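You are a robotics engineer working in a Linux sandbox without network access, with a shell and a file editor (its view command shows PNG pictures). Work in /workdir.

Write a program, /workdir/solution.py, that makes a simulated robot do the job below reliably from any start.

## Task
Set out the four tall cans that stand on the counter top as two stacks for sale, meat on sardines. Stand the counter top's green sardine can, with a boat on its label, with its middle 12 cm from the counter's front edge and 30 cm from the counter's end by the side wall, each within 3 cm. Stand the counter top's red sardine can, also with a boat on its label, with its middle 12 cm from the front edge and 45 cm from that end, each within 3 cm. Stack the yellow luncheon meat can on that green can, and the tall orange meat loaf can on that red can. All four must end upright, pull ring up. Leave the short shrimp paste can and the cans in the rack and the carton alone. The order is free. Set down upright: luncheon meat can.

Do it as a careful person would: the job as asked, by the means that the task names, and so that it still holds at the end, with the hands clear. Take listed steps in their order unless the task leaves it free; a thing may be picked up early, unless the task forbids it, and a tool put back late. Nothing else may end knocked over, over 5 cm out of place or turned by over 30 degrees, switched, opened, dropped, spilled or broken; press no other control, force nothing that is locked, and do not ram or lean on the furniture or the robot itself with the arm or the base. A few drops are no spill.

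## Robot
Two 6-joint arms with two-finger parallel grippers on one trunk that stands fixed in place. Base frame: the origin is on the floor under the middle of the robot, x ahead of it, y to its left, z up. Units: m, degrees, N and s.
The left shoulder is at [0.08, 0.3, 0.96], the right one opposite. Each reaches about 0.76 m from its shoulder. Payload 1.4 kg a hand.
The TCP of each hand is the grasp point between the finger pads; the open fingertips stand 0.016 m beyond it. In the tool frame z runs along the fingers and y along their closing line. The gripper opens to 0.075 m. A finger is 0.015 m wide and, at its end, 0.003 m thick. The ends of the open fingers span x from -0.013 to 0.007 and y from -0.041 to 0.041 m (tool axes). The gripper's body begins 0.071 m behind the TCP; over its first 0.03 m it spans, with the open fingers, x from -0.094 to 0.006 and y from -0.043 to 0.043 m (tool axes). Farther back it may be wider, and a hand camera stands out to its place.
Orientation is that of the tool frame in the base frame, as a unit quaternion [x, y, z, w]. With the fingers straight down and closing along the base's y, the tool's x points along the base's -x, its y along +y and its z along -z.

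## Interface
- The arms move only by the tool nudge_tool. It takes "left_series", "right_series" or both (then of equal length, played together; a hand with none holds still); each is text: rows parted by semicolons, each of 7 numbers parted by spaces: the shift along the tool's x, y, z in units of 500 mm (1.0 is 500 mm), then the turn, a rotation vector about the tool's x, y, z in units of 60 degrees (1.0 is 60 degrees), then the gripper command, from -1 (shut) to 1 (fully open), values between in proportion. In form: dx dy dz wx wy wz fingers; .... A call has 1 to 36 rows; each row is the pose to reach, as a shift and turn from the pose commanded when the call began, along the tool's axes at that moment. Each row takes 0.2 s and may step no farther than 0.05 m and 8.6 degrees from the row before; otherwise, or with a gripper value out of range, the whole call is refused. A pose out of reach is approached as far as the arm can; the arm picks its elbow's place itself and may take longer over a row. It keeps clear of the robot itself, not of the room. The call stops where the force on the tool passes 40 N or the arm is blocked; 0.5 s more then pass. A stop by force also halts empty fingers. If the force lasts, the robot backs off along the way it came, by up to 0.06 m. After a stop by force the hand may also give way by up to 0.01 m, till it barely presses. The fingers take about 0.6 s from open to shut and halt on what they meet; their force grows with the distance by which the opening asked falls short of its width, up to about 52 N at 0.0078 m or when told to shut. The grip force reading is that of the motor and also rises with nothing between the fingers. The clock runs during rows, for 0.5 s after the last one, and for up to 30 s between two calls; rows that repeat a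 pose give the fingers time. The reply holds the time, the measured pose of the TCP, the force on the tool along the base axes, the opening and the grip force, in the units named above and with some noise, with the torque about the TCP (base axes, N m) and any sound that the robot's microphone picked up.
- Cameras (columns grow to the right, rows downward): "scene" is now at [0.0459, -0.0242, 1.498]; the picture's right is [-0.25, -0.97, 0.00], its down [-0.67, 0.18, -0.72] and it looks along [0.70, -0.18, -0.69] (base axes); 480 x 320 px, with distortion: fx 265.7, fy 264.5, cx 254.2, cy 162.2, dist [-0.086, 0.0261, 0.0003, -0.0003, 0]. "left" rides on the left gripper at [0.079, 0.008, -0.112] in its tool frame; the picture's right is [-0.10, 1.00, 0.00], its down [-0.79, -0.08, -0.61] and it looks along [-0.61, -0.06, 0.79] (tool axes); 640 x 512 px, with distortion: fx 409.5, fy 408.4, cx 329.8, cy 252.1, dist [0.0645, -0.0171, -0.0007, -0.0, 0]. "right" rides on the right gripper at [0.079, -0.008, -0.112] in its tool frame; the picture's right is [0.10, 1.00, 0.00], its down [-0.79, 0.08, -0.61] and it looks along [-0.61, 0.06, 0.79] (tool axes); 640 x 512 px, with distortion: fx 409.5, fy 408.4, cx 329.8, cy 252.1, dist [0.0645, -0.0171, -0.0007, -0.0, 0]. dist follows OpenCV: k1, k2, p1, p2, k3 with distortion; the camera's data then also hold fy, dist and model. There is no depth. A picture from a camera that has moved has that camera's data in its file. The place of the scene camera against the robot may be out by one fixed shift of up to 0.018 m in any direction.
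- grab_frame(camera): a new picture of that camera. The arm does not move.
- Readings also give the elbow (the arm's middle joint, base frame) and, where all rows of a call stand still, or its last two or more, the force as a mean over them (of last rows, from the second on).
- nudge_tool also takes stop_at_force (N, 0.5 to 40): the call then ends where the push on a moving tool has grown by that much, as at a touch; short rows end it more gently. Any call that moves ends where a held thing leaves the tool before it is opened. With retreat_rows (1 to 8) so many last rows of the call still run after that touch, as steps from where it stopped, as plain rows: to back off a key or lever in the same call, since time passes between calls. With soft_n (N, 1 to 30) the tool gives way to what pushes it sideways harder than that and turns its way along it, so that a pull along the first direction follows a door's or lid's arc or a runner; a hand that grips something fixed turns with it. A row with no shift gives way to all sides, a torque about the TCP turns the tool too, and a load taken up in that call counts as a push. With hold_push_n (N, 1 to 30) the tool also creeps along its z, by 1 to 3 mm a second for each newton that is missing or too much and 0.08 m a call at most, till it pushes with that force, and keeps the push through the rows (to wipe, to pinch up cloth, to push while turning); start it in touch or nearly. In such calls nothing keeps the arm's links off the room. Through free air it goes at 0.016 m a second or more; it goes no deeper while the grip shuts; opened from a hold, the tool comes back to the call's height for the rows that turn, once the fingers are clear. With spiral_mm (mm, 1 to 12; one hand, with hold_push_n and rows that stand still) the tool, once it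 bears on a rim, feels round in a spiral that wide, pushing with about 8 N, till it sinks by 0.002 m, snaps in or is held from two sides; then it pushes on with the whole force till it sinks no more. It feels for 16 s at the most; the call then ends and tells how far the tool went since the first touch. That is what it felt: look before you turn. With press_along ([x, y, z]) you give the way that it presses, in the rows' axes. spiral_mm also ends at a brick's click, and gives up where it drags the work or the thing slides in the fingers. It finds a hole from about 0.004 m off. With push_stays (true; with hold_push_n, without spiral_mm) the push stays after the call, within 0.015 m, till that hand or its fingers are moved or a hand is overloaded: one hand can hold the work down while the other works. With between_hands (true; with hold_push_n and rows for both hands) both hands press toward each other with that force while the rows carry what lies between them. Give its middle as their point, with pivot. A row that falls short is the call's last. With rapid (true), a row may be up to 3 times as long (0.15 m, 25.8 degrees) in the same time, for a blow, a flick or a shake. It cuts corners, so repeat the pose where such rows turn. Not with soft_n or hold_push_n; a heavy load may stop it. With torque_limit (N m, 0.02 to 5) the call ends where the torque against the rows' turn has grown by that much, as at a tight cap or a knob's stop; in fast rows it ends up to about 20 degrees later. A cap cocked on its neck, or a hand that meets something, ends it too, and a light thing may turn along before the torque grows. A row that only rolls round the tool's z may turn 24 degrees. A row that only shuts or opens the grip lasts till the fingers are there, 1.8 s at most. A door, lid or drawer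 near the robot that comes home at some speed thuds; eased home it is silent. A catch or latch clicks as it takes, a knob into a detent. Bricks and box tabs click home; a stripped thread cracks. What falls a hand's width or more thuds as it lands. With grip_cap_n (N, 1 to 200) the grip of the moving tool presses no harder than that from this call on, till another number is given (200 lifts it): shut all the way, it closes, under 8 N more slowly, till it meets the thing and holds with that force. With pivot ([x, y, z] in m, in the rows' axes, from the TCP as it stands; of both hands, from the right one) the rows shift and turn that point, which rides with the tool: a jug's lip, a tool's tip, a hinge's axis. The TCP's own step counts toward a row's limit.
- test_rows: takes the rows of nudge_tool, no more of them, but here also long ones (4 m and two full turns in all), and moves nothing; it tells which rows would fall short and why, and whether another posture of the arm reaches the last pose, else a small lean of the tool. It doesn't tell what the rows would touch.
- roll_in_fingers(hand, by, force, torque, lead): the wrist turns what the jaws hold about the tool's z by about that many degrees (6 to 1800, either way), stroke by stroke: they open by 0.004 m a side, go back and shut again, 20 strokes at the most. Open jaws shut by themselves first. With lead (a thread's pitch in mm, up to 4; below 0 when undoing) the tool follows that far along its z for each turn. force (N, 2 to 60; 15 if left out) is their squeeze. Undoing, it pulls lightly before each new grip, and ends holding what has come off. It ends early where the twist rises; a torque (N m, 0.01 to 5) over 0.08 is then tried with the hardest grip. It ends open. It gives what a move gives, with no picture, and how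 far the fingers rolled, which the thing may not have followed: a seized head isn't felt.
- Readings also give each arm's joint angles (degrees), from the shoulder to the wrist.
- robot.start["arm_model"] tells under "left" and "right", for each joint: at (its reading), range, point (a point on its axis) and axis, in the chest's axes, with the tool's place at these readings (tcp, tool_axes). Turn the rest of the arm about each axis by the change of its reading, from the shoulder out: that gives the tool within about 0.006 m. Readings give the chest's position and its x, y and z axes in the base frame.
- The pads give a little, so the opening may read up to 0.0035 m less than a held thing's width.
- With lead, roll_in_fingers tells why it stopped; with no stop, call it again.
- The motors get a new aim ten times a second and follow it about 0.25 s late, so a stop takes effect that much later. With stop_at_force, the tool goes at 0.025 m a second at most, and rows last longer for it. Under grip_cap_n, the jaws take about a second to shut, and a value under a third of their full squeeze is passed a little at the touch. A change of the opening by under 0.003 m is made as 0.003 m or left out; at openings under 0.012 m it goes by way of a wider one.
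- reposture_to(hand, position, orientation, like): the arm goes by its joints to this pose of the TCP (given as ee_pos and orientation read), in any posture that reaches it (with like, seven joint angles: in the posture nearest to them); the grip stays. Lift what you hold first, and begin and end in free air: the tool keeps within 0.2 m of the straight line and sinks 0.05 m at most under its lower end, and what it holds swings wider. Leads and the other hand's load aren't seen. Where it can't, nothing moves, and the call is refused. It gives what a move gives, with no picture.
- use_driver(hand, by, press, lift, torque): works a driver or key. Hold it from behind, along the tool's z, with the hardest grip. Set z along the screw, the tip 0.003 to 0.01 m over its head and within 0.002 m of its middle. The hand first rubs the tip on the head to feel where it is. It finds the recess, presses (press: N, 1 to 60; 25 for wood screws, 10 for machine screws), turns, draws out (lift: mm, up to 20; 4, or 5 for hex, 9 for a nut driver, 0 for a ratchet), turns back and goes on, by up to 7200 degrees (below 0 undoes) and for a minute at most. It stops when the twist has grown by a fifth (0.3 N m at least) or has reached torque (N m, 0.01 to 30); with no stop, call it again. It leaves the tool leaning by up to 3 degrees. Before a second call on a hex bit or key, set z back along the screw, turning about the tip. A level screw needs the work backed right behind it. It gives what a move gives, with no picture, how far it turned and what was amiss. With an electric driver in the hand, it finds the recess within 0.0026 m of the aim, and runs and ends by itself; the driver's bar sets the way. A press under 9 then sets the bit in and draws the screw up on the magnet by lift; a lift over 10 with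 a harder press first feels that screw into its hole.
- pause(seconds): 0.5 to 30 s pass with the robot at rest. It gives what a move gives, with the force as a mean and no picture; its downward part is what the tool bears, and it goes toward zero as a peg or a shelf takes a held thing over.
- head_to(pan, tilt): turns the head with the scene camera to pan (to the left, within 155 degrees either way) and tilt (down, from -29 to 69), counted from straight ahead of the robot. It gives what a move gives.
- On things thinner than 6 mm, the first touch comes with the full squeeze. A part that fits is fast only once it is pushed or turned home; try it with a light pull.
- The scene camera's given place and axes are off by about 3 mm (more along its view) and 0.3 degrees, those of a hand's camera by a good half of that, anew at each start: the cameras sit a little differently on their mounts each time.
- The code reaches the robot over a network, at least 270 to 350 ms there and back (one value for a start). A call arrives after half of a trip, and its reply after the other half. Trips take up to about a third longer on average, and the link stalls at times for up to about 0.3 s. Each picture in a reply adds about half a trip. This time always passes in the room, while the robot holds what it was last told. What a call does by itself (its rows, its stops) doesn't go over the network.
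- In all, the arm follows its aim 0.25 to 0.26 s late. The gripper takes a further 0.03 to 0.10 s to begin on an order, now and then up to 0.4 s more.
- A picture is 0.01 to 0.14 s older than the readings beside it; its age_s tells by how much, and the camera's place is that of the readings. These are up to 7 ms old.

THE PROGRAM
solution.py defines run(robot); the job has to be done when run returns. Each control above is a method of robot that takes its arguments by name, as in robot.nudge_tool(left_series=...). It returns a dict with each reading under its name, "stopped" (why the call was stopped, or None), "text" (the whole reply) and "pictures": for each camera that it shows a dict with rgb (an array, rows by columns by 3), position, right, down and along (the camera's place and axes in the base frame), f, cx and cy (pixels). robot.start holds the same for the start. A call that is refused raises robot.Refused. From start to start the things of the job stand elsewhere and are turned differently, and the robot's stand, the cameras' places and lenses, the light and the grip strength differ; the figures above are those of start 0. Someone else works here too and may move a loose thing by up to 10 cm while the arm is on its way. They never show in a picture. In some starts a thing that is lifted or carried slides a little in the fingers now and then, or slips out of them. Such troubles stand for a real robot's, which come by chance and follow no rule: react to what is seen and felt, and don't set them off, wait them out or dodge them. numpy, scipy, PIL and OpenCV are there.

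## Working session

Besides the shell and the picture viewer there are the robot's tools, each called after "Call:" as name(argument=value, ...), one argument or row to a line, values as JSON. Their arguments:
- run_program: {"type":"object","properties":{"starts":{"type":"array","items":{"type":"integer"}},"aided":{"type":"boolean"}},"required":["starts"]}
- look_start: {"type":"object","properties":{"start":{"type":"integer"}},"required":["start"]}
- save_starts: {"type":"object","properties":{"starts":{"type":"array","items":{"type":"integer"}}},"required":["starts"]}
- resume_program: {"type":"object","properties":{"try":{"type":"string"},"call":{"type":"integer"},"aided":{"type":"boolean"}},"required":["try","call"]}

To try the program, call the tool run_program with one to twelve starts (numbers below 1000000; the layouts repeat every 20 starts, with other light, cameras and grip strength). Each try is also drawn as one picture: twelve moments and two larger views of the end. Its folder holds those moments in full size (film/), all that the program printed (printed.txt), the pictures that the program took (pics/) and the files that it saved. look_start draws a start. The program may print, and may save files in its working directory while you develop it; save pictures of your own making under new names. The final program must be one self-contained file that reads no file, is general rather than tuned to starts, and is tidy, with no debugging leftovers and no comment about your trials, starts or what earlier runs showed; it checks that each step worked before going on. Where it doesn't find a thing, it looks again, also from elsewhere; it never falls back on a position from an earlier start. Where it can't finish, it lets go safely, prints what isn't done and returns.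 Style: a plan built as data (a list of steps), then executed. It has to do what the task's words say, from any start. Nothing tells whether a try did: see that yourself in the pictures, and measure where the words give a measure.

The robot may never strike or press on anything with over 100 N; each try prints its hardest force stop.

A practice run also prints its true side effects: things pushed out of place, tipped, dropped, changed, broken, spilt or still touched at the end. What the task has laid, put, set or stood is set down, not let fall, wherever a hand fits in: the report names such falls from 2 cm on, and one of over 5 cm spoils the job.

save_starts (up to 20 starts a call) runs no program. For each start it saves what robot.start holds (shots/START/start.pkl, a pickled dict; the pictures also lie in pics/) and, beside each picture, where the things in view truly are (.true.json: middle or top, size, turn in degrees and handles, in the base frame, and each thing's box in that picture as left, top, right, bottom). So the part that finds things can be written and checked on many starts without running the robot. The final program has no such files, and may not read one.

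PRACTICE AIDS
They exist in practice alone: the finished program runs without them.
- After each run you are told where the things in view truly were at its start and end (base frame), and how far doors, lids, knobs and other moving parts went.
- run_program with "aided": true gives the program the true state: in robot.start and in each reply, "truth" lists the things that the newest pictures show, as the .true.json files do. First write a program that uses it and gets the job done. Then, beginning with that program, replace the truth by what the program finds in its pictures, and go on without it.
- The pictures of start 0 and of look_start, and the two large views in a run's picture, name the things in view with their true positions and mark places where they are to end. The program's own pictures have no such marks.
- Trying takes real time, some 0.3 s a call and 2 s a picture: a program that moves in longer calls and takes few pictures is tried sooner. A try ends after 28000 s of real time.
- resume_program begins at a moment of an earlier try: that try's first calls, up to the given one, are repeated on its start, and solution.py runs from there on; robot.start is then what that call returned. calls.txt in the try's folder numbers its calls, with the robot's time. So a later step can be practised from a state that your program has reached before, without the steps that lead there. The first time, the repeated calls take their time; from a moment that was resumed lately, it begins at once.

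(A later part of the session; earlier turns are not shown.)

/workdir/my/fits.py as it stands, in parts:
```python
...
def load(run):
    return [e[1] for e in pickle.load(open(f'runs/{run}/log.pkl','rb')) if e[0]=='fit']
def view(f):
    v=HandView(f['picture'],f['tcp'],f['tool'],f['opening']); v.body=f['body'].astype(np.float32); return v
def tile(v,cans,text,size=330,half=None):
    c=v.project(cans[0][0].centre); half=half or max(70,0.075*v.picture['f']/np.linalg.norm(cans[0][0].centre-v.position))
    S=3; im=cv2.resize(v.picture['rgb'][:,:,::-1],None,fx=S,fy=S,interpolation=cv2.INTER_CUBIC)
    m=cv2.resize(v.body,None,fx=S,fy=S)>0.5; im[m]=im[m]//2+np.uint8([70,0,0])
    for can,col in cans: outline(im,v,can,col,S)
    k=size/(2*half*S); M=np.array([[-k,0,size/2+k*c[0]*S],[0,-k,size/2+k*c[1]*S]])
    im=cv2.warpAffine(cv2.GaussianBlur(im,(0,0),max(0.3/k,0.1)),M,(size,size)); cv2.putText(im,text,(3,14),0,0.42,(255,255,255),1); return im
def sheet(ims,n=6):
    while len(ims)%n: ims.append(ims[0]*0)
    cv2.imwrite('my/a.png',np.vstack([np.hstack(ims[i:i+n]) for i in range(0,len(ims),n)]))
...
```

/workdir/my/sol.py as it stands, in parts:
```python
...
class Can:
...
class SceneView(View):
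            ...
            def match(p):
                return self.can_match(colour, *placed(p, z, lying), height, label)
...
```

Call:
run_program(
  starts=[0,1,4,6],
  aided=true,
)

```text
start 0: the program ran to its end; ended at 305 s after 150 calls; force stops 0; side effects: none; picture: runs/008_start0/film.png
truly, at the start (base frame, m): boat-label sardine can middle [0.601, -0.169, 0.964], turned 29.0 degrees; counter top top [0.67, 0.25, 0.92], turned -90.0 degrees; boat-label sardine can middle [0.623, 0.152, 0.964], turned -160.0 degrees; luncheon meat can middle [0.64, -0.057, 0.964], turned 127.0 degrees; meat loaf can middle [0.614, 0.074, 0.964], turned -172.0 degrees; card drawer middle [0.548, 0.532, 0.848], slid to 0.0 (shut 0.0, open 0.28); cloth drawer middle [0.548, -0.041, 0.848], slid to 0.0 (shut 0.0, open 0.28); price card middle [0.73, -0.25, 0.92], turned -82.0 degrees; sardine carton front flap middle [0.693, 0.5, 0.983], turned to 248.0 degrees (shut 0.0, open 252.0); inner cupboard right door middle [0.388, 0.393, 0.455], turned to 0.0 degrees (shut 0.0, open 100.0)
truly, at the end (base frame, m): boat-label sardine can middle [0.507, -0.068, 0.964], turned 29.0 degrees; counter top top [0.67, 0.25, 0.92], turned -90.0 degrees; boat-label sardine can middle [0.504, 0.08, 0.964], turned -145.0 degrees; luncheon meat can middle [0.507, -0.064, 1.051], turned 120.0 degrees; meat loaf can middle [0.506, 0.077, 1.051], turned -131.0 degrees; card drawer middle [0.548, 0.532, 0.848], slid to 0.0 (shut 0.0, open 0.28)
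truly, parts that move: card drawer slides from 0 (shut) to 280 (open) mm: 0 at the start, 0 to 0 on the way, 0 at the end; cloth drawer slides from 0 (shut) to 280 (open) mm: 0 at the start, 0 to 0 on the way, 0 at the end; sardine carton front flap turns from 0 (shut) to 252 (open) degrees: 248 at the start, 248 to 248 on the way, 248 at the end; inner cupboard right door turns from 0 (shut) to 100 (open) degrees: 0 at the start, 0 to 0 on the way, 0 at the end; sardine carton right flap turns from 0 (shut) to 194 (open) degrees: 186 at the start, 186 to 186 on the way, 186 at the end; sardine carton back flap turns from 0 (shut) to 196 (open) degrees: 192 at the start, 192 to 192 on the way, 192 at the end
Both stacks stand.
END t 304 green [-1.0, 0.0] red [-4.0, -2.0] y-g [0.0, 4.0, 87.0] o-r [2.0, -3.0, 87.0] [0, 0, 0, 0]

start 1: the program ran to its end; ended at 396 s after 214 calls; force stops 0; side effects: none; picture: runs/008_start1/film.png
truly, at the start (base frame, m): boat-label sardine can middle [0.52, -0.086, 0.964], turned -17.0 degrees; counter top top [0.62, 0.3, 0.92], turned -90.0 degrees; boat-label sardine can middle [0.528, 0.203, 0.964], turned 141.0 degrees; luncheon meat can middle [0.58, 0.0, 0.964], turned -90.0 degrees; meat loaf can middle [0.56, 0.111, 0.964], turned -92.0 degrees; card drawer middle [0.498, 0.582, 0.848], slid to 0.0 (shut 0.0, open 0.28); price card middle [0.68, -0.2, 0.92], turned -82.0 degrees; sardine carton front flap middle [0.643, 0.55, 0.983], turned to 248.0 degrees (shut 0.0, open 252.0); cloth drawer middle [0.498, 0.009, 0.848], slid to 0.0 (shut 0.0, open 0.28)
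truly, at the end (base frame, m): boat-label sardine can middle [0.462, -0.012, 0.964], turned -17.0 degrees; counter top top [0.62, 0.3, 0.92], turned -90.0 degrees; boat-label sardine can middle [0.458, 0.138, 0.964], turned 142.0 degrees; luncheon meat can middle [0.465, -0.01, 1.051], turned -134.0 degrees; meat loaf can middle [0.536, 0.117, 0.964], turned -78.0 degrees; card drawer middle [0.498, 0.582, 0.848], slid to 0.0 (shut 0.0, open 0.28); sardine carton front flap middle [0.643, 0.55, 0.983], turned to 248.0 degrees (shut 0.0, open 252.0)
truly, parts that move: card drawer slides from 0 (shut) to 280 (open) mm: 0 at the start, 0 to 0 on the way, 0 at the end; sardine carton front flap turns from 0 (shut) to 252 (open) degrees: 248 at the start, 248 to 248 on the way, 248 at the end; cloth drawer slides from 0 (shut) to 280 (open) mm: 0 at the start, 0 to 0 on the way, 0 at the end; sardine carton right flap turns from 0 (shut) to 194 (open) degrees: 186 at the start, 186 to 186 on the way, 186 at the end
Could not stack the meat loaf can on the red sardine can: there is no room where the can is to go.
Could not stack the meat loaf can on the red sardine can: there is no room where the can is to go.
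256s    TRUE moved red [458.0, 138.0, 964.0] -> [448.0, 148.0, 968.0] 12
Could not park the left hand: the left hand fell short of its aim.
259s    TRUE moved red [448.0, 148.0, 968.0] -> [458.0, 138.0, 964.0] 0
Could not stack the meat loaf can on the red sardine can: there is no room where the can is to go.
Could not stack the meat loaf can on the red sardine can: there is no room where the can is to go.
Could not stack the meat loaf can on the red sardine can: the left hand stopped: stopped in row 6 (left hand): the held thing left the tool; the commanded pose is now the measured one.
Not done: stack the meat loaf can on the red sardine can.
END t 395 green [4.0, 6.0] red [0.0, 6.0] y-g [3.0, 2.0, 87.0] o-r [78.0, -21.0, 0.0] [0, 0, 0, 0]

start 4: the program ran to its end; ended at 435 s after 217 calls; force stops 0; side effects: none; picture: runs/008_start4/film.png
truly, at the start (base frame, m): boat-label sardine can middle [0.563, -0.162, 0.964], turned -148.0 degrees; counter top top [0.62, 0.25, 0.92], turned -90.0 degrees; boat-label sardine can middle [0.557, 0.152, 0.964], turned 77.0 degrees; luncheon meat can middle [0.58, -0.035, 0.964], turned 31.0 degrees; meat loaf can middle [0.592, 0.073, 0.964], turned 167.0 degrees; card drawer middle [0.498, 0.532, 0.848], slid to 0.0 (shut 0.0, open 0.28); sardine carton front flap middle [0.643, 0.5, 0.983], turned to 248.0 degrees (shut 0.0, open 252.0); cloth drawer middle [0.498, -0.041, 0.848], slid to 0.0 (shut 0.0, open 0.28)
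truly, at the end (base frame, m): boat-label sardine can middle [0.459, -0.063, 0.964], turned -164.0 degrees; counter top top [0.62, 0.25, 0.92], turned -90.0 degrees; boat-label sardine can middle [0.451, 0.08, 0.964], turned 74.0 degrees; luncheon meat can middle [0.465, -0.064, 1.051], turned -14.0 degrees; meat loaf can middle [0.45, 0.075, 1.051], turned -163.0 degrees; card drawer middle [0.498, 0.532, 0.848], slid to 0.0 (shut 0.0, open 0.28); sardine carton front flap middle [0.643, 0.5, 0.983], turned to 248.0 degrees (shut 0.0, open 252.0); price card middle [0.68, -0.25, 0.92], turned -82.0 degrees; cloth drawer middle [0.498, -0.041, 0.848], slid to 0.0 (shut 0.0, open 0.28)
truly, parts that move: card drawer slides from 0 (shut) to 280 (open) mm: 0 at the start, 0 to 0 on the way, 0 at the end; sardine carton front flap turns from 0 (shut) to 252 (open) degrees: 248 at the start, 248 to 248 on the way, 248 at the end; cloth drawer slides from 0 (shut) to 280 (open) mm: 0 at the start, 0 to 0 on the way, 0 at the end; sardine carton right flap turns from 0 (shut) to 194 (open) degrees: 186 at the start, 186 to 186 on the way, 186 at the end
292s    TRUE moved red [462.0, 74.0, 964.0] -> [454.0, 78.0, 964.0] 0
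323s    TRUE moved red [454.0, 78.0, 964.0] -> [451.0, 80.0, 964.0] 0
Could not stack the meat loaf can on the red sardine can: the meat loaf can could not be lined up with the red sardine can.
Both stacks stand.
END t 434 green [1.0, 5.0] red [-7.0, -2.0] y-g [6.0, -1.0, 87.0] o-r [-1.0, -5.0, 87.0] [0, 0, 0, 0]

start 6: the program ran to its end; ended at 290 s after 144 calls; force stops 0; side effects: none; picture: runs/008_start6/film.png
truly, at the start (base frame, m): boat-label sardine can middle [0.603, -0.104, 0.964], turned -149.0 degrees; counter top top [0.67, 0.3, 0.92], turned -90.0 degrees; boat-label sardine can middle [0.59, 0.22, 0.964], turned -90.0 degrees; luncheon meat can middle [0.645, -0.008, 0.964], turned -82.0 degrees; meat loaf can middle [0.644, 0.132, 0.964], turned 118.0 degrees; card drawer middle [0.548, 0.582, 0.848], slid to 0.0 (shut 0.0, open 0.28); cloth drawer middle [0.548, 0.009, 0.848], slid to 0.0 (shut 0.0, open 0.28); price card middle [0.73, -0.2, 0.92], turned -82.0 degrees; spray bottle middle [0.57, 0.14, 0.61], turned -90.0 degrees
truly, at the end (base frame, m): boat-label sardine can middle [0.506, -0.015, 0.964], turned -156.0 degrees; counter top top [0.67, 0.3, 0.92], turned -90.0 degrees; boat-label sardine can middle [0.509, 0.123, 0.964], turned -90.0 degrees; luncheon meat can middle [0.507, -0.013, 1.051], turned -89.0 degrees; meat loaf can middle [0.509, 0.118, 1.051], turned 132.0 degrees
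truly, parts that move: card drawer slides from 0 (shut) to 280 (open) mm: 0 at the start, 0 to 0 on the way, 0 at the end; cloth drawer slides from 0 (shut) to 280 (open) mm: 0 at the start, 0 to 0 on the way, 0 at the end; sardine carton front flap turns from 0 (shut) to 252 (open) degrees: 248 at the start, 248 to 248 on the way, 248 at the end; sardine carton right flap turns from 0 (shut) to 194 (open) degrees: 186 at the start, 186 to 186 on the way, 186 at the end
Both stacks stand.
END t 289 green [-2.0, 3.0] red [1.0, -9.0] y-g [1.0, 2.0, 87.0] o-r [0.0, -5.0, 87.0] [0, 0, 0, 0]
```

```bash
cd /workdir; grep -h -E "MIS|FINGERS 1|TROUBLE" runs/008_start{0,4,6}/trace.txt | cut -c1-170
```

```text
FINGERS 1 green [508.0, -67.0, 964.0] 1 -> [509.0, -67.0, 964.0] 0 op 0.0746
FINGERS 1 red [507.0, 76.0, 966.0] 5 -> [504.0, 80.0, 964.0] 0 op 0.0746
  MIS [-1.8, -2.1, -0.5] foot off [2.4, -1.6, 20.2] centre off [2.4, -1.1, 20.2] true [1.0, 2.0, 19.5] 2
  MIS [-1.0, 0.1, 0.1] foot off [-0.5, -0.0, 4.2] centre off [-0.8, 0.2, 4.2] true [-1.0, 3.0, 3.5] 2
  MIS [0.9, 0.6, -0.3] foot off [5.4, 2.7, -0.5] centre off [4.3, 2.5, -0.5] true [3.0, 6.0, -0.5] 1
  MIS [0.3, 1.2, 0.8] foot off [-0.6, 0.1, 6.0] centre off [-0.5, 0.4, 6.0] true [-1.0, 4.0, 5.5] 2
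  MIS [0.7, -0.4, -0.6] foot off [5.4, 1.1, -0.2] centre off [4.6, 1.2, -0.2] true [3.0, 4.0, -0.5] 1
  MIS [1.4, 0.2, -0.3] foot off [2.4, 0.6, 7.3] centre off [1.8, 0.8, 7.3] true [0.0, 3.0, 7.5] 1
  MIS [-0.3, 0.6, 0.3] foot off [2.6, 1.0, 0.1] centre off [1.1, 0.4, 0.0] true [0.0, 4.0, 0.5] 1
FINGERS 1 yellow [507.0, -64.0, 1052.0] 1 -> [507.0, -64.0, 1051.0] 0 op 0.0748
  MIS [-4.6, 1.9, -3.6] foot off [-2.8, 0.8, 13.2] centre off [-2.2, 0.5, 13.2] true [-4.0, -1.0, 13.5] 1
  MIS [-0.9, -0.7, 0.3] foot off [-0.3, 0.1, 6.3] centre off [-0.5, 0.2, 6.3] true [-1.0, -1.0, 5.5] 2
  MIS [-1.2, -0.0, 0.4] foot off [2.1, -2.3, 0.5] centre off [1.1, -1.5, 0.5] true [1.0, -4.0, 0.5] 2
FINGERS 1 orange [505.0, 76.0, 1052.0] 2 -> [506.0, 77.0, 1051.0] 0 op 0.0746
FINGERS 1 green [459.0, -64.0, 964.0] 1 -> [459.0, -63.0, 964.0] 0 op 0.0749
FINGERS 1 red [462.0, 74.0, 964.0] 0 -> [462.0, 74.0, 964.0] 0 op 0.0749
  MIS [-0.1, 3.1, 0.6] foot off [4.2, 4.5, 23.2] centre off [3.2, 4.5, 23.2] true [3.0, 5.0, 22.5] 1
  MIS [-2.6, 1.7, 2.3] foot off [-2.5, 1.0, 7.9] centre off [-2.5, 1.6, 7.9] true [-1.0, 1.0, 5.5] 1
  MIS [0.6, -0.1, -2.5] foot off [4.5, 1.6, -0.1] centre off [3.1, 1.4, -0.2] true [5.0, 1.0, 0.5] 2
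  MIS [-0.6, 1.9, 2.9] foot off [-0.9, 2.0, 8.5] centre off [-1.2, 2.6, 8.5] true [1.0, -1.0, 5.5] 1
  MIS [0.7, -1.8, -1.0] foot off [5.0, -0.7, 1.9] centre off [4.3, -0.3, 1.9] true [6.0, -1.0, 0.5] 1
FINGERS 1 yellow [465.0, -64.0, 1052.0] 1 -> [465.0, -64.0, 1051.0] 0 op 0.0749
  MIS [-3.8, 4.5, 0.1] foot off [-2.3, 1.3, 20.9] centre off [-1.0, 1.7, 20.9] true [-5.0, -3.0, 21.5] 3
  MIS [0.0, 1.7, -0.1] foot off [-1.7, 1.4, 5.1] centre off [-1.3, 1.6, 5.1] true [-5.0, -4.0, 6.5] 2
  MIS [0.3, -1.6, 0.7] foot off [3.6, -3.1, -1.2] centre off [3.2, -2.5, -1.2] true [-1.0, -8.0, -0.5] 1
  MIS [-1.8, -1.4, 0.1] foot off [-0.6, -2.5, 6.9] centre off [-1.0, -1.4, 6.8] true [-4.0, -7.0, 6.5] 2
  MIS [0.2, -1.5, -0.1] foot off [4.5, -3.3, -0.8] centre off [4.0, -2.4, -0.8] true [1.0, -6.0, -0.5] 1
  MIS [4.8, -3.1, 0.7] foot off [5.6, -5.1, 7.5] centre off [5.4, -4.1, 7.5] true [6.0, -7.0, 6.5] 2
  MIS [1.3, 0.3, -0.1] foot off [0.0, 1.1, 5.1] centre off [0.8, 1.7, 5.1] true [0.0, -3.0, 4.5] 3
  MIS [2.4, 1.0, -1.0] foot off [6.6, -2.7, -0.9] centre off [5.9, -1.9, -0.9] true [3.0, -6.0, 0.5] 1
  MIS [1.3, -2.5, 1.3] foot off [0.7, -2.6, 7.1] centre off [1.0, -2.3, 7.1] true [-1.0, -7.0, 7.5] 2
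TROUBLE stack the meat loaf can on the red sardine can the meat loaf can could not be lined up with the red sardine can
FINGERS 1 orange [562.0, 150.0, 965.0] 2 -> [561.0, 151.0, 964.0] 0 op 0.0749
  MIS [0.7, 0.6, 0.1] foot off [-3.4, 4.0, 25.6] centre off [-3.4, 4.1, 25.6] true [-6.0, 1.0, 25.5] 0
  MIS [-0.2, 0.0, 1.1] foot off [-0.8, -0.1, 7.5] centre off [-1.2, 0.1, 7.5] true [-4.0, -4.0, 7.5] 1
  MIS [0.8, 0.7, -0.8] foot off [2.7, -1.7, 0.2] centre off [1.4, -0.9, 0.2] true [-1.0, -5.0, 0.5] 1
FINGERS 1 orange [450.0, 75.0, 1052.0] 1 -> [450.0, 75.0, 1051.0] 0 op 0.0749
FINGERS 1 green [505.0, -16.0, 964.0] 1 -> [506.0, -15.0, 964.0] 0 op 0.0749
FINGERS 1 red [509.0, 123.0, 965.0] 3 -> [508.0, 124.0, 964.0] 0 op 0.0749
  MIS [-3.9, -0.2, -0.4] foot off [-3.3, -1.1, 20.3] centre off [-3.5, -0.9, 20.3] true [-5.0, 1.0, 19.5] 0
  MIS [-0.6, 2.9, 0.2] foot off [-0.4, 2.0, 4.5] centre off [0.2, 2.7, 4.5] true [-2.0, 4.0, 4.5] 0
  MIS [-1.7, 1.1, 2.3] foot off [1.2, 3.3, 2.6] centre off [-0.3, 3.2, 2.6] true [0.0, 2.0, 0.5] 2
FINGERS 1 yellow [506.0, -13.0, 1052.0] 2 -> [507.0, -13.0, 1051.0] 0 op 0.0749
  MIS [-3.6, 2.9, -0.7] foot off [-2.2, 2.4, 17.7] centre off [-2.2, 2.6, 17.7] true [-2.0, -1.0, 18.5] 3
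  MIS [0.6, 1.8, -0.4] foot off [1.5, 0.8, 5.0] centre off [1.2, 0.9, 5.0] true [1.0, -4.0, 5.5] 3
  MIS [0.2, -1.3, 0.3] foot off [5.4, -2.9, -1.3] centre off [4.5, -2.6, -1.3] true [2.0, -8.0, -0.5] 3
  MIS [1.6, -0.7, 0.9] foot off [0.9, -0.7, 7.7] centre off [1.3, -1.1, 7.7] true [-2.0, -6.0, 8.5] 4
  MIS [-1.1, 0.0, -0.4] foot off [3.9, -2.3, -1.0] centre off [2.3, -1.6, -1.1] true [0.0, -6.0, -0.5] 2
FINGERS 1 orange [509.0, 117.0, 1051.0] 2 -> [509.0, 118.0, 1051.0] 0 op 0.0749
```

```bash
cd /workdir; grep -n "" runs/008_start1/trace.txt | sed -n '/TAKE orange/,$p' | cut -c1-190 | head -75
```

```text
100:TAKE orange left az -45.0 pitch 45
101:180s left move [160.3, -137.3, -57.5] err [0.7, 0.7, -1.8] [-0.3, 0.1, 0.0] shift [-8.2, 10.9, -13.0] op 0.0751
102:  fit orange OK d [10.3, -3.0, 1.9] tilt [0.6, -1.5] q 0.89 0.34 vs true [-2.9, 0.5, 1.7] 0
103:184s left move [37.8, -32.5, -26.7] err [2.2, -1.0, 0.6] [-0.1, -0.1, 0.1] shift [-18.2, 14.2, -14.9] op 0.0751
104:  fit orange OK d [-3.0, -0.6, -2.1] tilt [-1.6, 1.6] q 0.93 0.33 vs true [-16.2, 2.9, -2.3] 0
105:187s left move [17.5, -22.4, -27.0] err [-1.3, -0.4, 0.4] [0.3, 0.2, -0.2] shift [-15.1, 14.8, -12.8] op 0.0751
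106:  fit orange OK d [-2.0, 0.5, -0.9] tilt [-1.7, 1.8] q 0.94 0.35 vs true [-15.1, 4.1, -1.1] 0
107:190s left move [16.5, -16.2, -19.5] err [0.3, 1.7, 0.7] [-0.1, 0.0, 0.2] shift [-13.2, 14.3, -11.9] op 0.0751
108:  fit orange OK d [-1.5, -0.1, -0.0] tilt [-1.8, 2.1] q 0.91 0.35 vs true [-14.6, 3.4, -0.3] 0
109:194s left move [21.0, -24.5, -25.0] err [-0.1, -0.4, 0.3] [-0.0, -0.3, -0.0] shift [-11.7, 14.3, -11.9] op 0.0751
110:FINGERS -1 orange [560.0, 111.0, 964.0] 0 -> [559.0, 110.0, 964.0] 0 op 0.0522
111:  fit orange OK d [-3.9, -0.4, -0.6] tilt [-2.4, 2.0] q 0.92 0.33 vs true [-16.0, 4.2, -0.9] 0
112:GLANCE 0.015 unseen set() {}
113:202s left move [0.0, 0.0, 24.0] err [-1.1, -0.9, -1.0] [0.2, 0.2, 0.1] shift [-7.9, 14.7, -11.3] op 0.0522
114:TROUBLE stack the meat loaf can on the red sardine can there is no room where the can is to go
115:203s left move [0.0, 0.0, -11.0] err [0.2, -0.2, -3.7] [-0.1, 0.1, -0.1] shift [-7.9, 14.7, -11.3] op 0.0522
116:204s left move [-0.2, 0.2, -0.3] err [-0.1, 0.2, -0.1] [-0.1, 0.1, 0.1] shift [-7.9, 14.7, -11.3] op 0.0522
117:205s left move [0.1, -0.2, -3.9] err [-0.2, -0.1, -0.6] [0.1, 0.0, -0.3] shift [-7.9, 14.7, -11.3] op 0.0522
118:207s left move [0.2, 0.1, -3.4] err [0.6, -0.2, 1.5] [-0.2, -0.2, 0.2] shift [-7.9, 14.7, -11.3] op 0.0522
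119:208s left move [-0.6, 0.2, -5.5] err [3.0, -1.8, 5.7] [-0.6, -1.0, -0.3] shift [-7.9, 14.7, -11.3] op 0.0522
120:FINGERS 1 orange [561.0, 106.0, 964.0] 1 -> [561.0, 106.0, 964.0] 0 op 0.0751
121:213s left move [0.0, 0.0, 110.0] err [-2.4, 2.9, -3.4] [0.3, 0.4, -0.0] shift [-7.9, 14.7, -11.3] op 0.0751
122:216s left move [-253.2, 228.4, 41.6] err [-0.5, -2.5, 1.0] [-0.5, -1.8, -0.0] shift [-7.9, 14.7, -11.3] op 0.0751
123:GLANCE 0.0 unseen set() {'green': ([125.0, 305.5], 963), 'red': ([118.9, 456.8], 963), 'yellow': ([125.4, 307.4], 1051), 'orange': ([222.1, 424.4], 963)}
124:TAKE orange left az -45.0 pitch 45
125:221s left move [160.8, -138.8, -55.0] err [0.5, 1.4, 1.4] [-0.3, 0.1, 0.2] shift [-7.9, 14.7, -11.3] op 0.0751
126:  fit orange OK d [8.9, -0.0, 4.0] tilt [0.3, -1.1] q 0.89 0.32 vs true [-3.4, 4.3, 3.8] 0
127:225s left move [36.6, -30.2, -27.8] err [-1.1, -0.2, -4.5] [0.2, 0.6, -0.2] shift [-16.5, 15.0, -15.3] op 0.0751
128:  fit orange OK d [-2.9, 0.4, -2.4] tilt [-1.4, 1.4] q 0.93 0.33 vs true [-15.1, 4.7, -2.6] 0
129:228s left move [21.1, -22.2, -22.2] err [1.3, 0.3, 4.9] [0.0, -0.7, 0.2] shift [-13.6, 14.6, -12.9] op 0.0751
130:  fit orange OK d [-1.5, -0.5, -0.5] tilt [-1.4, 2.1] q 0.94 0.35 vs true [-13.7, 3.8, -0.7] 0
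131:231s left move [14.5, -17.7, -23.6] err [-0.3, 0.2, -2.8] [0.0, 0.4, -0.0] shift [-12.3, 14.9, -12.4] op 0.0751
132:  fit orange OK d [-1.4, 0.1, -0.4] tilt [-1.7, 1.8] q 0.91 0.35 vs true [-13.7, 4.4, -0.6] 0
133:234s left move [21.7, -22.9, -21.9] err [3.6, -1.9, 4.0] [-0.2, -0.7, 0.0] shift [-10.9, 14.7, -12.0] op 0.0751
134:236s left move [-3.6, 1.9, -4.0] err [-0.3, 1.3, -6.5] [0.2, 0.5, 0.1] shift [-10.9, 14.7, -12.0] op 0.0751
135:237s left move [0.3, -1.3, 6.5] err [-2.7, -0.2, -1.4] [0.3, 0.7, -0.2] shift [-10.9, 14.7, -12.0] op 0.0751
136:FINGERS -1 orange [561.0, 106.0, 964.0] 0 -> [557.0, 104.0, 964.0] 0 op 0.0525
137:  fit orange OK d [-5.4, 1.2, 0.2] tilt [-2.3, 2.6] q 0.91 0.34 vs true [-15.2, 5.9, -0.0] 0
138:GLANCE 0.015 unseen set() {}
139:245s left move [0.0, 0.0, 24.0] err [2.8, -2.1, 8.1] [-0.7, -1.3, -0.2] shift [-4.0, 15.1, -12.3] op 0.0525
140:246s left move [-2.8, 2.1, -8.1] err [2.6, -1.1, 7.8] [-0.8, -1.4, -0.2] shift [-4.0, 15.1, -12.3] op 0.0525
141:248s left move [-2.6, 1.1, -7.8] err [2.2, -2.3, 7.4] [-0.7, -1.5, -0.2] shift [-4.0, 15.1, -12.3] op 0.0525
142:249s left move [-2.2, 2.3, -7.4] err [3.2, 0.5, 6.7] [-0.6, -1.2, 0.2] shift [-4.0, 15.1, -12.3] op 0.0525
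143:250s left move [-3.2, -0.5, -6.7] err [2.4, -2.1, 6.8] [-0.5, -1.1, -0.3] shift [-4.0, 15.1, -12.3] op 0.0525
144:TROUBLE stack the meat loaf can on the red sardine can there is no room where the can is to go
145:251s left move [0.0, 0.0, -18.7] err [-1.3, -0.7, 18.4] [-0.8, -1.6, 0.0] shift [-4.0, 15.1, -12.3] op 0.0525
146:FINGERS 1 orange [561.0, 99.0, 964.0] 1 -> [561.0, 99.0, 964.0] 0 op 0.0747
147:256s    TRUE moved red [458.0, 138.0, 964.0] -> [448.0, 148.0, 968.0] 12
148:256s left move [-64.7, 64.3, 63.4] err [-7.3, 3.6, -38.1] [-0.4, 0.8, 0.2] shift [-4.0, 15.1, -12.3] op 0.0747
149:TROUBLE park the left hand the left hand fell short of its aim
150:259s    TRUE moved red [448.0, 148.0, 968.0] -> [458.0, 138.0, 964.0] 0
151:259s left move [0.0, 0.0, 110.0] err [15.3, -3.0, 10.1] [-1.2, -4.7, -0.1] shift [-4.0, 15.1, -12.3] op 0.0747
152:262s left move [-199.8, 168.9, -25.8] err [-16.7, 4.7, 11.3] [1.8, 4.6, -0.1] shift [-4.0, 15.1, -12.3] op 0.0747
153:GLANCE 0.0 unseen set() {'green': ([125.0, 305.5], 963), 'red': ([118.9, 456.4], 963), 'yellow': ([125.4, 307.4], 1051), 'orange': ([221.8, 416.8], 963)}
154:TAKE orange left az -52.5 pitch 45
155:267s left move [189.0, -142.9, -65.3] err [-0.5, 0.0, 0.6] [-0.2, -0.4, 0.2] shift [-4.0, 15.1, -12.3] op 0.0747
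156:  fit orange OK d [13.7, 1.1, 1.3] tilt [0.1, -1.5] q 0.86 0.31 vs true [1.0, 4.7, 1.0] 0
157:270s left move [38.2, -31.3, -29.8] err [2.8, -0.7, 2.1] [-0.4, -0.2, 0.2] shift [-17.2, 14.4, -13.5] op 0.0747
158:  fit orange OK d [-3.5, 0.5, -1.0] tilt [-1.2, 1.9] q 0.90 0.31 vs true [-16.1, 4.2, -1.3] 0
159:273s left move [13.5, -24.2, -27.5] err [-2.1, -0.2, -1.1] [0.1, 0.4, -0.2] shift [-13.8, 13.8, -12.4] op 0.0747
160:  fit orange OK d [-1.8, 0.7, -0.2] tilt [-1.2, 1.9] q 0.90 0.32 vs true [-14.4, 4.4, -0.5] 0
161:276s left move [15.0, -18.2, -17.3] err [-1.2, 0.9, -1.3] [0.1, 0.1, 0.0] shift [-12.1, 13.0, -12.2] op 0.0747
162:  fit orange OK d [-0.6, -1.6, -0.6] tilt [-1.3, 1.8] q 0.88 0.32 vs true [-13.3, 2.1, -0.8] 0
163:280s left move [20.2, -28.1, -23.7] err [-0.2, 0.7, -0.6] [0.2, -0.1, 0.1] shift [-11.4, 14.6, -11.6] op 0.0747
164:FINGERS -1 orange [561.0, 99.0, 964.0] 0 -> [561.0, 99.0, 964.0] 0 op 0.0522
165:  fit orange OK d [-4.3, 1.0, -0.6] tilt [-2.0, 2.0] q 0.89 0.33 vs true [-16.0, 5.4, -0.8] 0
166:GLANCE 0.015 unseen set() {}
167:288s left move [0.0, 0.0, 24.0] err [0.2, 0.0, 2.4] [-0.3, -0.3, 0.1] shift [-8.1, 12.8, -11.0] op 0.0522
168:TROUBLE stack the meat loaf can on the red sardine can there is no room where the can is to go
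169:289s left move [0.0, 0.0, -14.3] err [0.1, -0.4, -2.4] [0.1, 0.5, -0.1] shift [-8.1, 12.8, -11.0] op 0.0511
170:291s left move [-0.1, 0.4, -1.6] err [0.2, -0.3, -2.7] [-0.0, 0.3, 0.1] shift [-8.1, 12.8, -11.0] op 0.0507
171:292s left move [-0.2, 0.3, -1.3] err [0.5, 0.0, -0.6] [0.1, -0.1, -0.3] shift [-8.1, 12.8, -11.0] op 0.0507
172:293s left move [-0.5, 0.0, -3.4] err [0.3, -0.9, 3.8] [-0.2, -0.5, -0.3] shift [-8.1, 12.8, -11.0] op 0.0507
173:294s left move [-0.3, 0.9, -7.8] err [1.5, -0.3, 6.2] [-0.6, -0.9, 0.3] shift [-8.1, 12.8, -11.0] op 0.0507
174:FINGERS 1 orange [558.0, 102.0, 964.0] 2 -> [559.0, 101.0, 964.0] 0 op 0.0747
```

```bash
cd /workdir; for s in 0 4 6; do echo == $s; grep -h -B4 "MIS" runs/008_start$s/trace.txt | grep -v "^--" | cut -c1-118 | tail -15; done; python - <<'E'
import re,glob,numpy as np
for s in (0,6):
    W={'left':np.zeros(3),'right':np.zeros(3)}; out={'left':[],'right':[]}
    for l in open(f'runs/008_start{s}/trace.txt'):
        m=re.match(r'\d+s (\w+) move (\[.*?\]) err (\[.*?\])',l)
        if m:
            W[m[1]]-=eval(m[3])
            if np.linalg.norm(eval(m[2]))>20: out[m[1]].append('%d,%d,%d'%tuple(np.round(W[m[1]])))
    for k in out: print(s,k,' '.join(out[k]))
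E
```

```text
== 0
  fit orange OK d [0.5, -0.8, -2.8] tilt [0.8, -0.4] q 0.59 0.41 vs true [23.0, 5.0, 3.0] 1
  fit red NONE d [4.8, -1.5, 4.5] tilt [0.2, -0.1] q 0.04 0.21 vs true [21.3, 3.9, 4.2] 0
  fit red OK d [3.3, 0.9, 4.2] tilt [-0.9, -1.5] q 0.93 0.47 vs true [19.8, 6.3, 3.9] 0
  fit orange OK d [-6.5, 1.6, -3.7] tilt [-1.7, -1.8] q 0.35 0.39 vs true [18.1, 4.7, 3.5] 1
  MIS [-4.6, 1.9, -3.6] foot off [-2.8, 0.8, 13.2] centre off [-2.2, 0.5, 13.2] true [-4.0, -1.0, 13.5] 1
  fit orange OK d [-0.1, 0.6, 0.1] tilt [-0.3, 0.1] q 0.58 0.41 vs true [17.9, 7.3, 0.3] 2
  fit red NONE d [1.4, -0.8, -0.5] tilt [0.6, 0.9] q 0.16 0.34 vs true [18.0, 4.6, -0.8] 0
  fit red OK d [4.3, 0.7, 4.0] tilt [-1.0, -1.5] q 0.93 0.43 vs true [20.8, 6.1, 3.7] 0
  fit orange OK d [-1.8, -1.0, 0.3] tilt [-1.9, -1.2] q 0.45 0.41 vs true [18.8, 4.6, 4.6] 2
  MIS [-0.9, -0.7, 0.3] foot off [-0.3, 0.1, 6.3] centre off [-0.5, 0.2, 6.3] true [-1.0, -1.0, 5.5] 2
  fit orange OK d [0.1, -0.1, 0.1] tilt [-1.3, 1.0] q 0.61 0.42 vs true [17.9, 7.9, -0.6] 2
  fit red OK d [1.4, -0.8, -0.8] tilt [-0.3, 1.4] q 0.36 0.42 vs true [17.9, 4.6, -1.0] 0
  fit red OK d [4.2, 1.1, 3.7] tilt [-0.4, -1.3] q 0.93 0.42 vs true [20.7, 6.5, 3.5] 0
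  fit orange OK d [1.3, 2.7, -0.7] tilt [-1.6, -0.4] q 0.37 0.38 vs true [22.7, 9.8, 2.5] 2
  MIS [-1.2, -0.0, 0.4] foot off [2.1, -2.3, 0.5] centre off [1.1, -1.5, 0.5] true [1.0, -4.0, 0.5] 2
== 4
  fit orange OK d [-5.2, -0.2, -1.4] tilt [-0.0, 0.1] q 0.58 0.39 vs true [-5.2, 2.1, -0.3] 0
  fit red NONE d [0.0, 0.0, 0.0] tilt [0.0, 0.0] q 0.00 0.20 vs true [-7.0, -0.4, -0.2] 0
  fit red OK d [2.4, -5.4, -2.1] tilt [-0.6, 0.6] q 0.85 0.45 vs true [-4.6, -5.8, -2.4] 0
  fit orange OK d [1.3, 1.1, 0.1] tilt [-0.4, 0.8] q 0.26 0.45 vs true [-2.7, -1.1, -2.4] 0
  MIS [0.7, 0.6, 0.1] foot off [-3.4, 4.0, 25.6] centre off [-3.4, 4.1, 25.6] true [-6.0, 1.0, 25.5] 0
  fit orange OK d [-1.6, -2.3, 0.2] tilt [-0.6, 0.3] q 0.58 0.38 vs true [-4.0, 2.7, -1.3] 1
  fit red NONE d [2.2, 3.0, 0.3] tilt [0.2, 0.3] q 0.04 0.22 vs true [-4.8, 2.6, 0.0] 0
  fit red OK d [4.4, -3.7, -3.9] tilt [0.5, 2.0] q 0.86 0.44 vs true [-2.6, -4.1, -4.1] 0
  fit orange OK d [-0.2, -0.6, 1.2] tilt [0.2, 1.7] q 0.53 0.44 vs true [1.0, 2.7, -4.1] 1
  MIS [-0.2, 0.0, 1.1] foot off [-0.8, -0.1, 7.5] centre off [-1.2, 0.1, 7.5] true [-4.0, -4.0, 7.5] 1
  fit orange OK d [-1.6, -1.7, -0.1] tilt [-1.8, 1.0] q 0.71 0.43 vs true [-5.5, 3.0, 0.2] 1
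  fit red NONE d [2.6, 3.0, -0.2] tilt [0.1, -0.3] q 0.11 0.25 vs true [-4.4, 2.6, -0.4] 0
  fit red OK d [3.4, -4.7, -3.0] tilt [-0.4, 1.4] q 0.86 0.40 vs true [-3.7, -5.1, -3.2] 0
  fit orange OK d [1.9, -0.2, -0.9] tilt [-1.5, 0.7] q 0.54 0.43 vs true [-0.9, 0.3, -3.7] 1
  MIS [0.8, 0.7, -0.8] foot off [2.7, -1.7, 0.2] centre off [1.4, -0.9, 0.2] true [-1.0, -5.0, 0.5] 1
== 6
  fit orange OK d [-0.5, -1.4, -0.1] tilt [-1.2, 0.4] q 0.78 0.41 vs true [4.8, 22.9, -1.3] 3
  fit red NONE d [3.7, 3.7, -3.3] tilt [0.1, 0.2] q 0.06 0.27 vs true [6.1, 19.9, -3.5] 0
  fit red OK d [4.3, -3.9, -0.0] tilt [-0.2, -0.1] q 0.87 0.37 vs true [6.7, 12.3, -0.3] 0
  fit orange OK d [1.7, -2.6, 0.4] tilt [1.0, -1.0] q 0.58 0.39 vs true [10.4, 16.2, -1.0] 3
  MIS [0.2, -1.3, 0.3] foot off [5.4, -2.9, -1.3] centre off [4.5, -2.6, -1.3] true [2.0, -8.0, -0.5] 3
  fit orange OK d [-1.0, -1.4, 0.2] tilt [0.5, -0.5] q 0.78 0.42 vs true [5.1, 21.8, -1.9] 4
  fit red NONE d [2.3, 3.6, -0.3] tilt [-0.2, 0.1] q 0.02 0.21 vs true [5.7, 19.8, -0.6] 0
  fit red OK d [3.9, -3.6, -0.3] tilt [0.1, 0.2] q 0.86 0.41 vs true [7.3, 12.6, -0.5] 0
  fit orange OK d [2.8, -1.5, 0.8] tilt [1.8, -1.6] q 0.54 0.42 vs true [12.0, 17.0, -1.4] 4
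  MIS [1.6, -0.7, 0.9] foot off [0.9, -0.7, 7.7] centre off [1.3, -1.1, 7.7] true [-2.0, -6.0, 8.5] 4
  fit orange OK d [-1.0, -1.2, 0.1] tilt [-2.1, 0.9] q 0.79 0.40 vs true [5.8, 21.6, -0.4] 2
  fit red NONE d [5.0, 1.3, -2.7] tilt [0.5, 0.7] q 0.09 0.28 vs true [7.4, 18.6, -2.9] 0
  fit red OK d [6.1, -3.3, -0.9] tilt [0.4, 0.3] q 0.87 0.37 vs true [8.5, 13.9, -1.2] 0
  fit orange OK d [-0.6, -0.7, -0.3] tilt [-0.5, 0.5] q 0.57 0.35 vs true [12.0, 18.0, -1.7] 2
  MIS [-1.1, 0.0, -0.4] foot off [3.9, -2.3, -1.0] centre off [2.3, -1.6, -1.1] true [0.0, -6.0, -0.5] 2
0 left -1,0,0 0,1,0 1,-3,-2 0,-3,1 1,-2,-2 1,0,-2 0,0,-3 0,-1,-3 -7,1,-12 -8,2,-20 -6,2,-18 -8,4,-19 -5,0,-19 -4,-1,-19 -8,0,-17 -5,0,-13 -8,2,-27 -6,2,-27 -5,0,-28 -6,1,-23 -9,3,-35 -6,1,-35
0 right 2,1,-2 0,0,-1 0,2,0 0,1,-1 0,0,0 0,-2,0 1,2,-1 0,0,5 0,1,1 -4,-2,-10 -3,-1,-14 -2,-4,-11 -4,-3,-10 -2,-3,-10 -3,-4,-13 -5,-4,-14 -1,-3,-10 -5,-4,-7 -10,-7,-23 -6,-8,-27 -9,-9,-25 -5,-5,-29
6 left 0,-1,1 2,1,-1 1,0,-3 1,0,-1 1,0,-3 -1,-1,-6 -1,0,-5 1,1,1 -2,1,-2 -5,1,-18 -5,1,-22 -8,2,-18 -4,0,-19 -6,-1,-16 -7,0,-17 -6,-1,-19 -6,-1,-18 -8,-1,-19 -6,-1,-19 -7,-1,-13 -12,1,-32 -11,2,-32
6 right 0,0,1 2,0,1 3,0,2 2,0,-1 2,2,-1 0,1,-2 1,1,-1 2,0,4 1,1,6 -3,-2,-9 -2,-2,-7 0,-1,-8 -4,-3,-11 -2,-3,-11 -4,-1,-11 -1,-2,-10 -1,-2,-10 -2,-1,-7 -4,-3,-25 -2,-5,-26 -3,-4,-24 -2,-2,-22
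```

```bash
cd /workdir; cat > my/w4.py <<'E'
import sys; sys.path.insert(0,'my')
from fits import *
ims=[]
for run in sys.argv[1:]:
    F=load(run); idx=[i for i,f in enumerate(F) if f['part'] and f['part'][1]==(1,)]
    for name in ('green','red'):
        I=[i for i in idx if F[i]['name']==name]
        for i in I[-2:-1]:
            f=F[i]; v=view(f); v.body[:]=0
            ims.append(tile(v,[(Can(*f['found']),(255,0,255)),(Can(*F[i-1]['found']),(0,255,0))],'%s %d %.2f %.2f'%(run[9:],i,*f['q']),size=400,half=200)); 
            M=np.float32([[1,0,0],[0,1,0]])
            g=F[i+2]; v=view(g)
            ims.append(tile(v,[(Can(*g['found']),(255,0,255)),(Can(*F[i+1]['found']),(0,255,0))],'%s %d %.2f %.2f'%(run[9:],i+2,*g['q']),size=400,half=130))
sheet(ims,4)
E
sed -i 's/c=v.project(cans\[0\]\[0\].centre); half/c=np.clip(v.project(cans[0][0].centre),(half or 0)*0.8,None); half/' my/fits.py; python my/w4.py 008_start0 008_start4 008_start6
```

```text
(no output)
```

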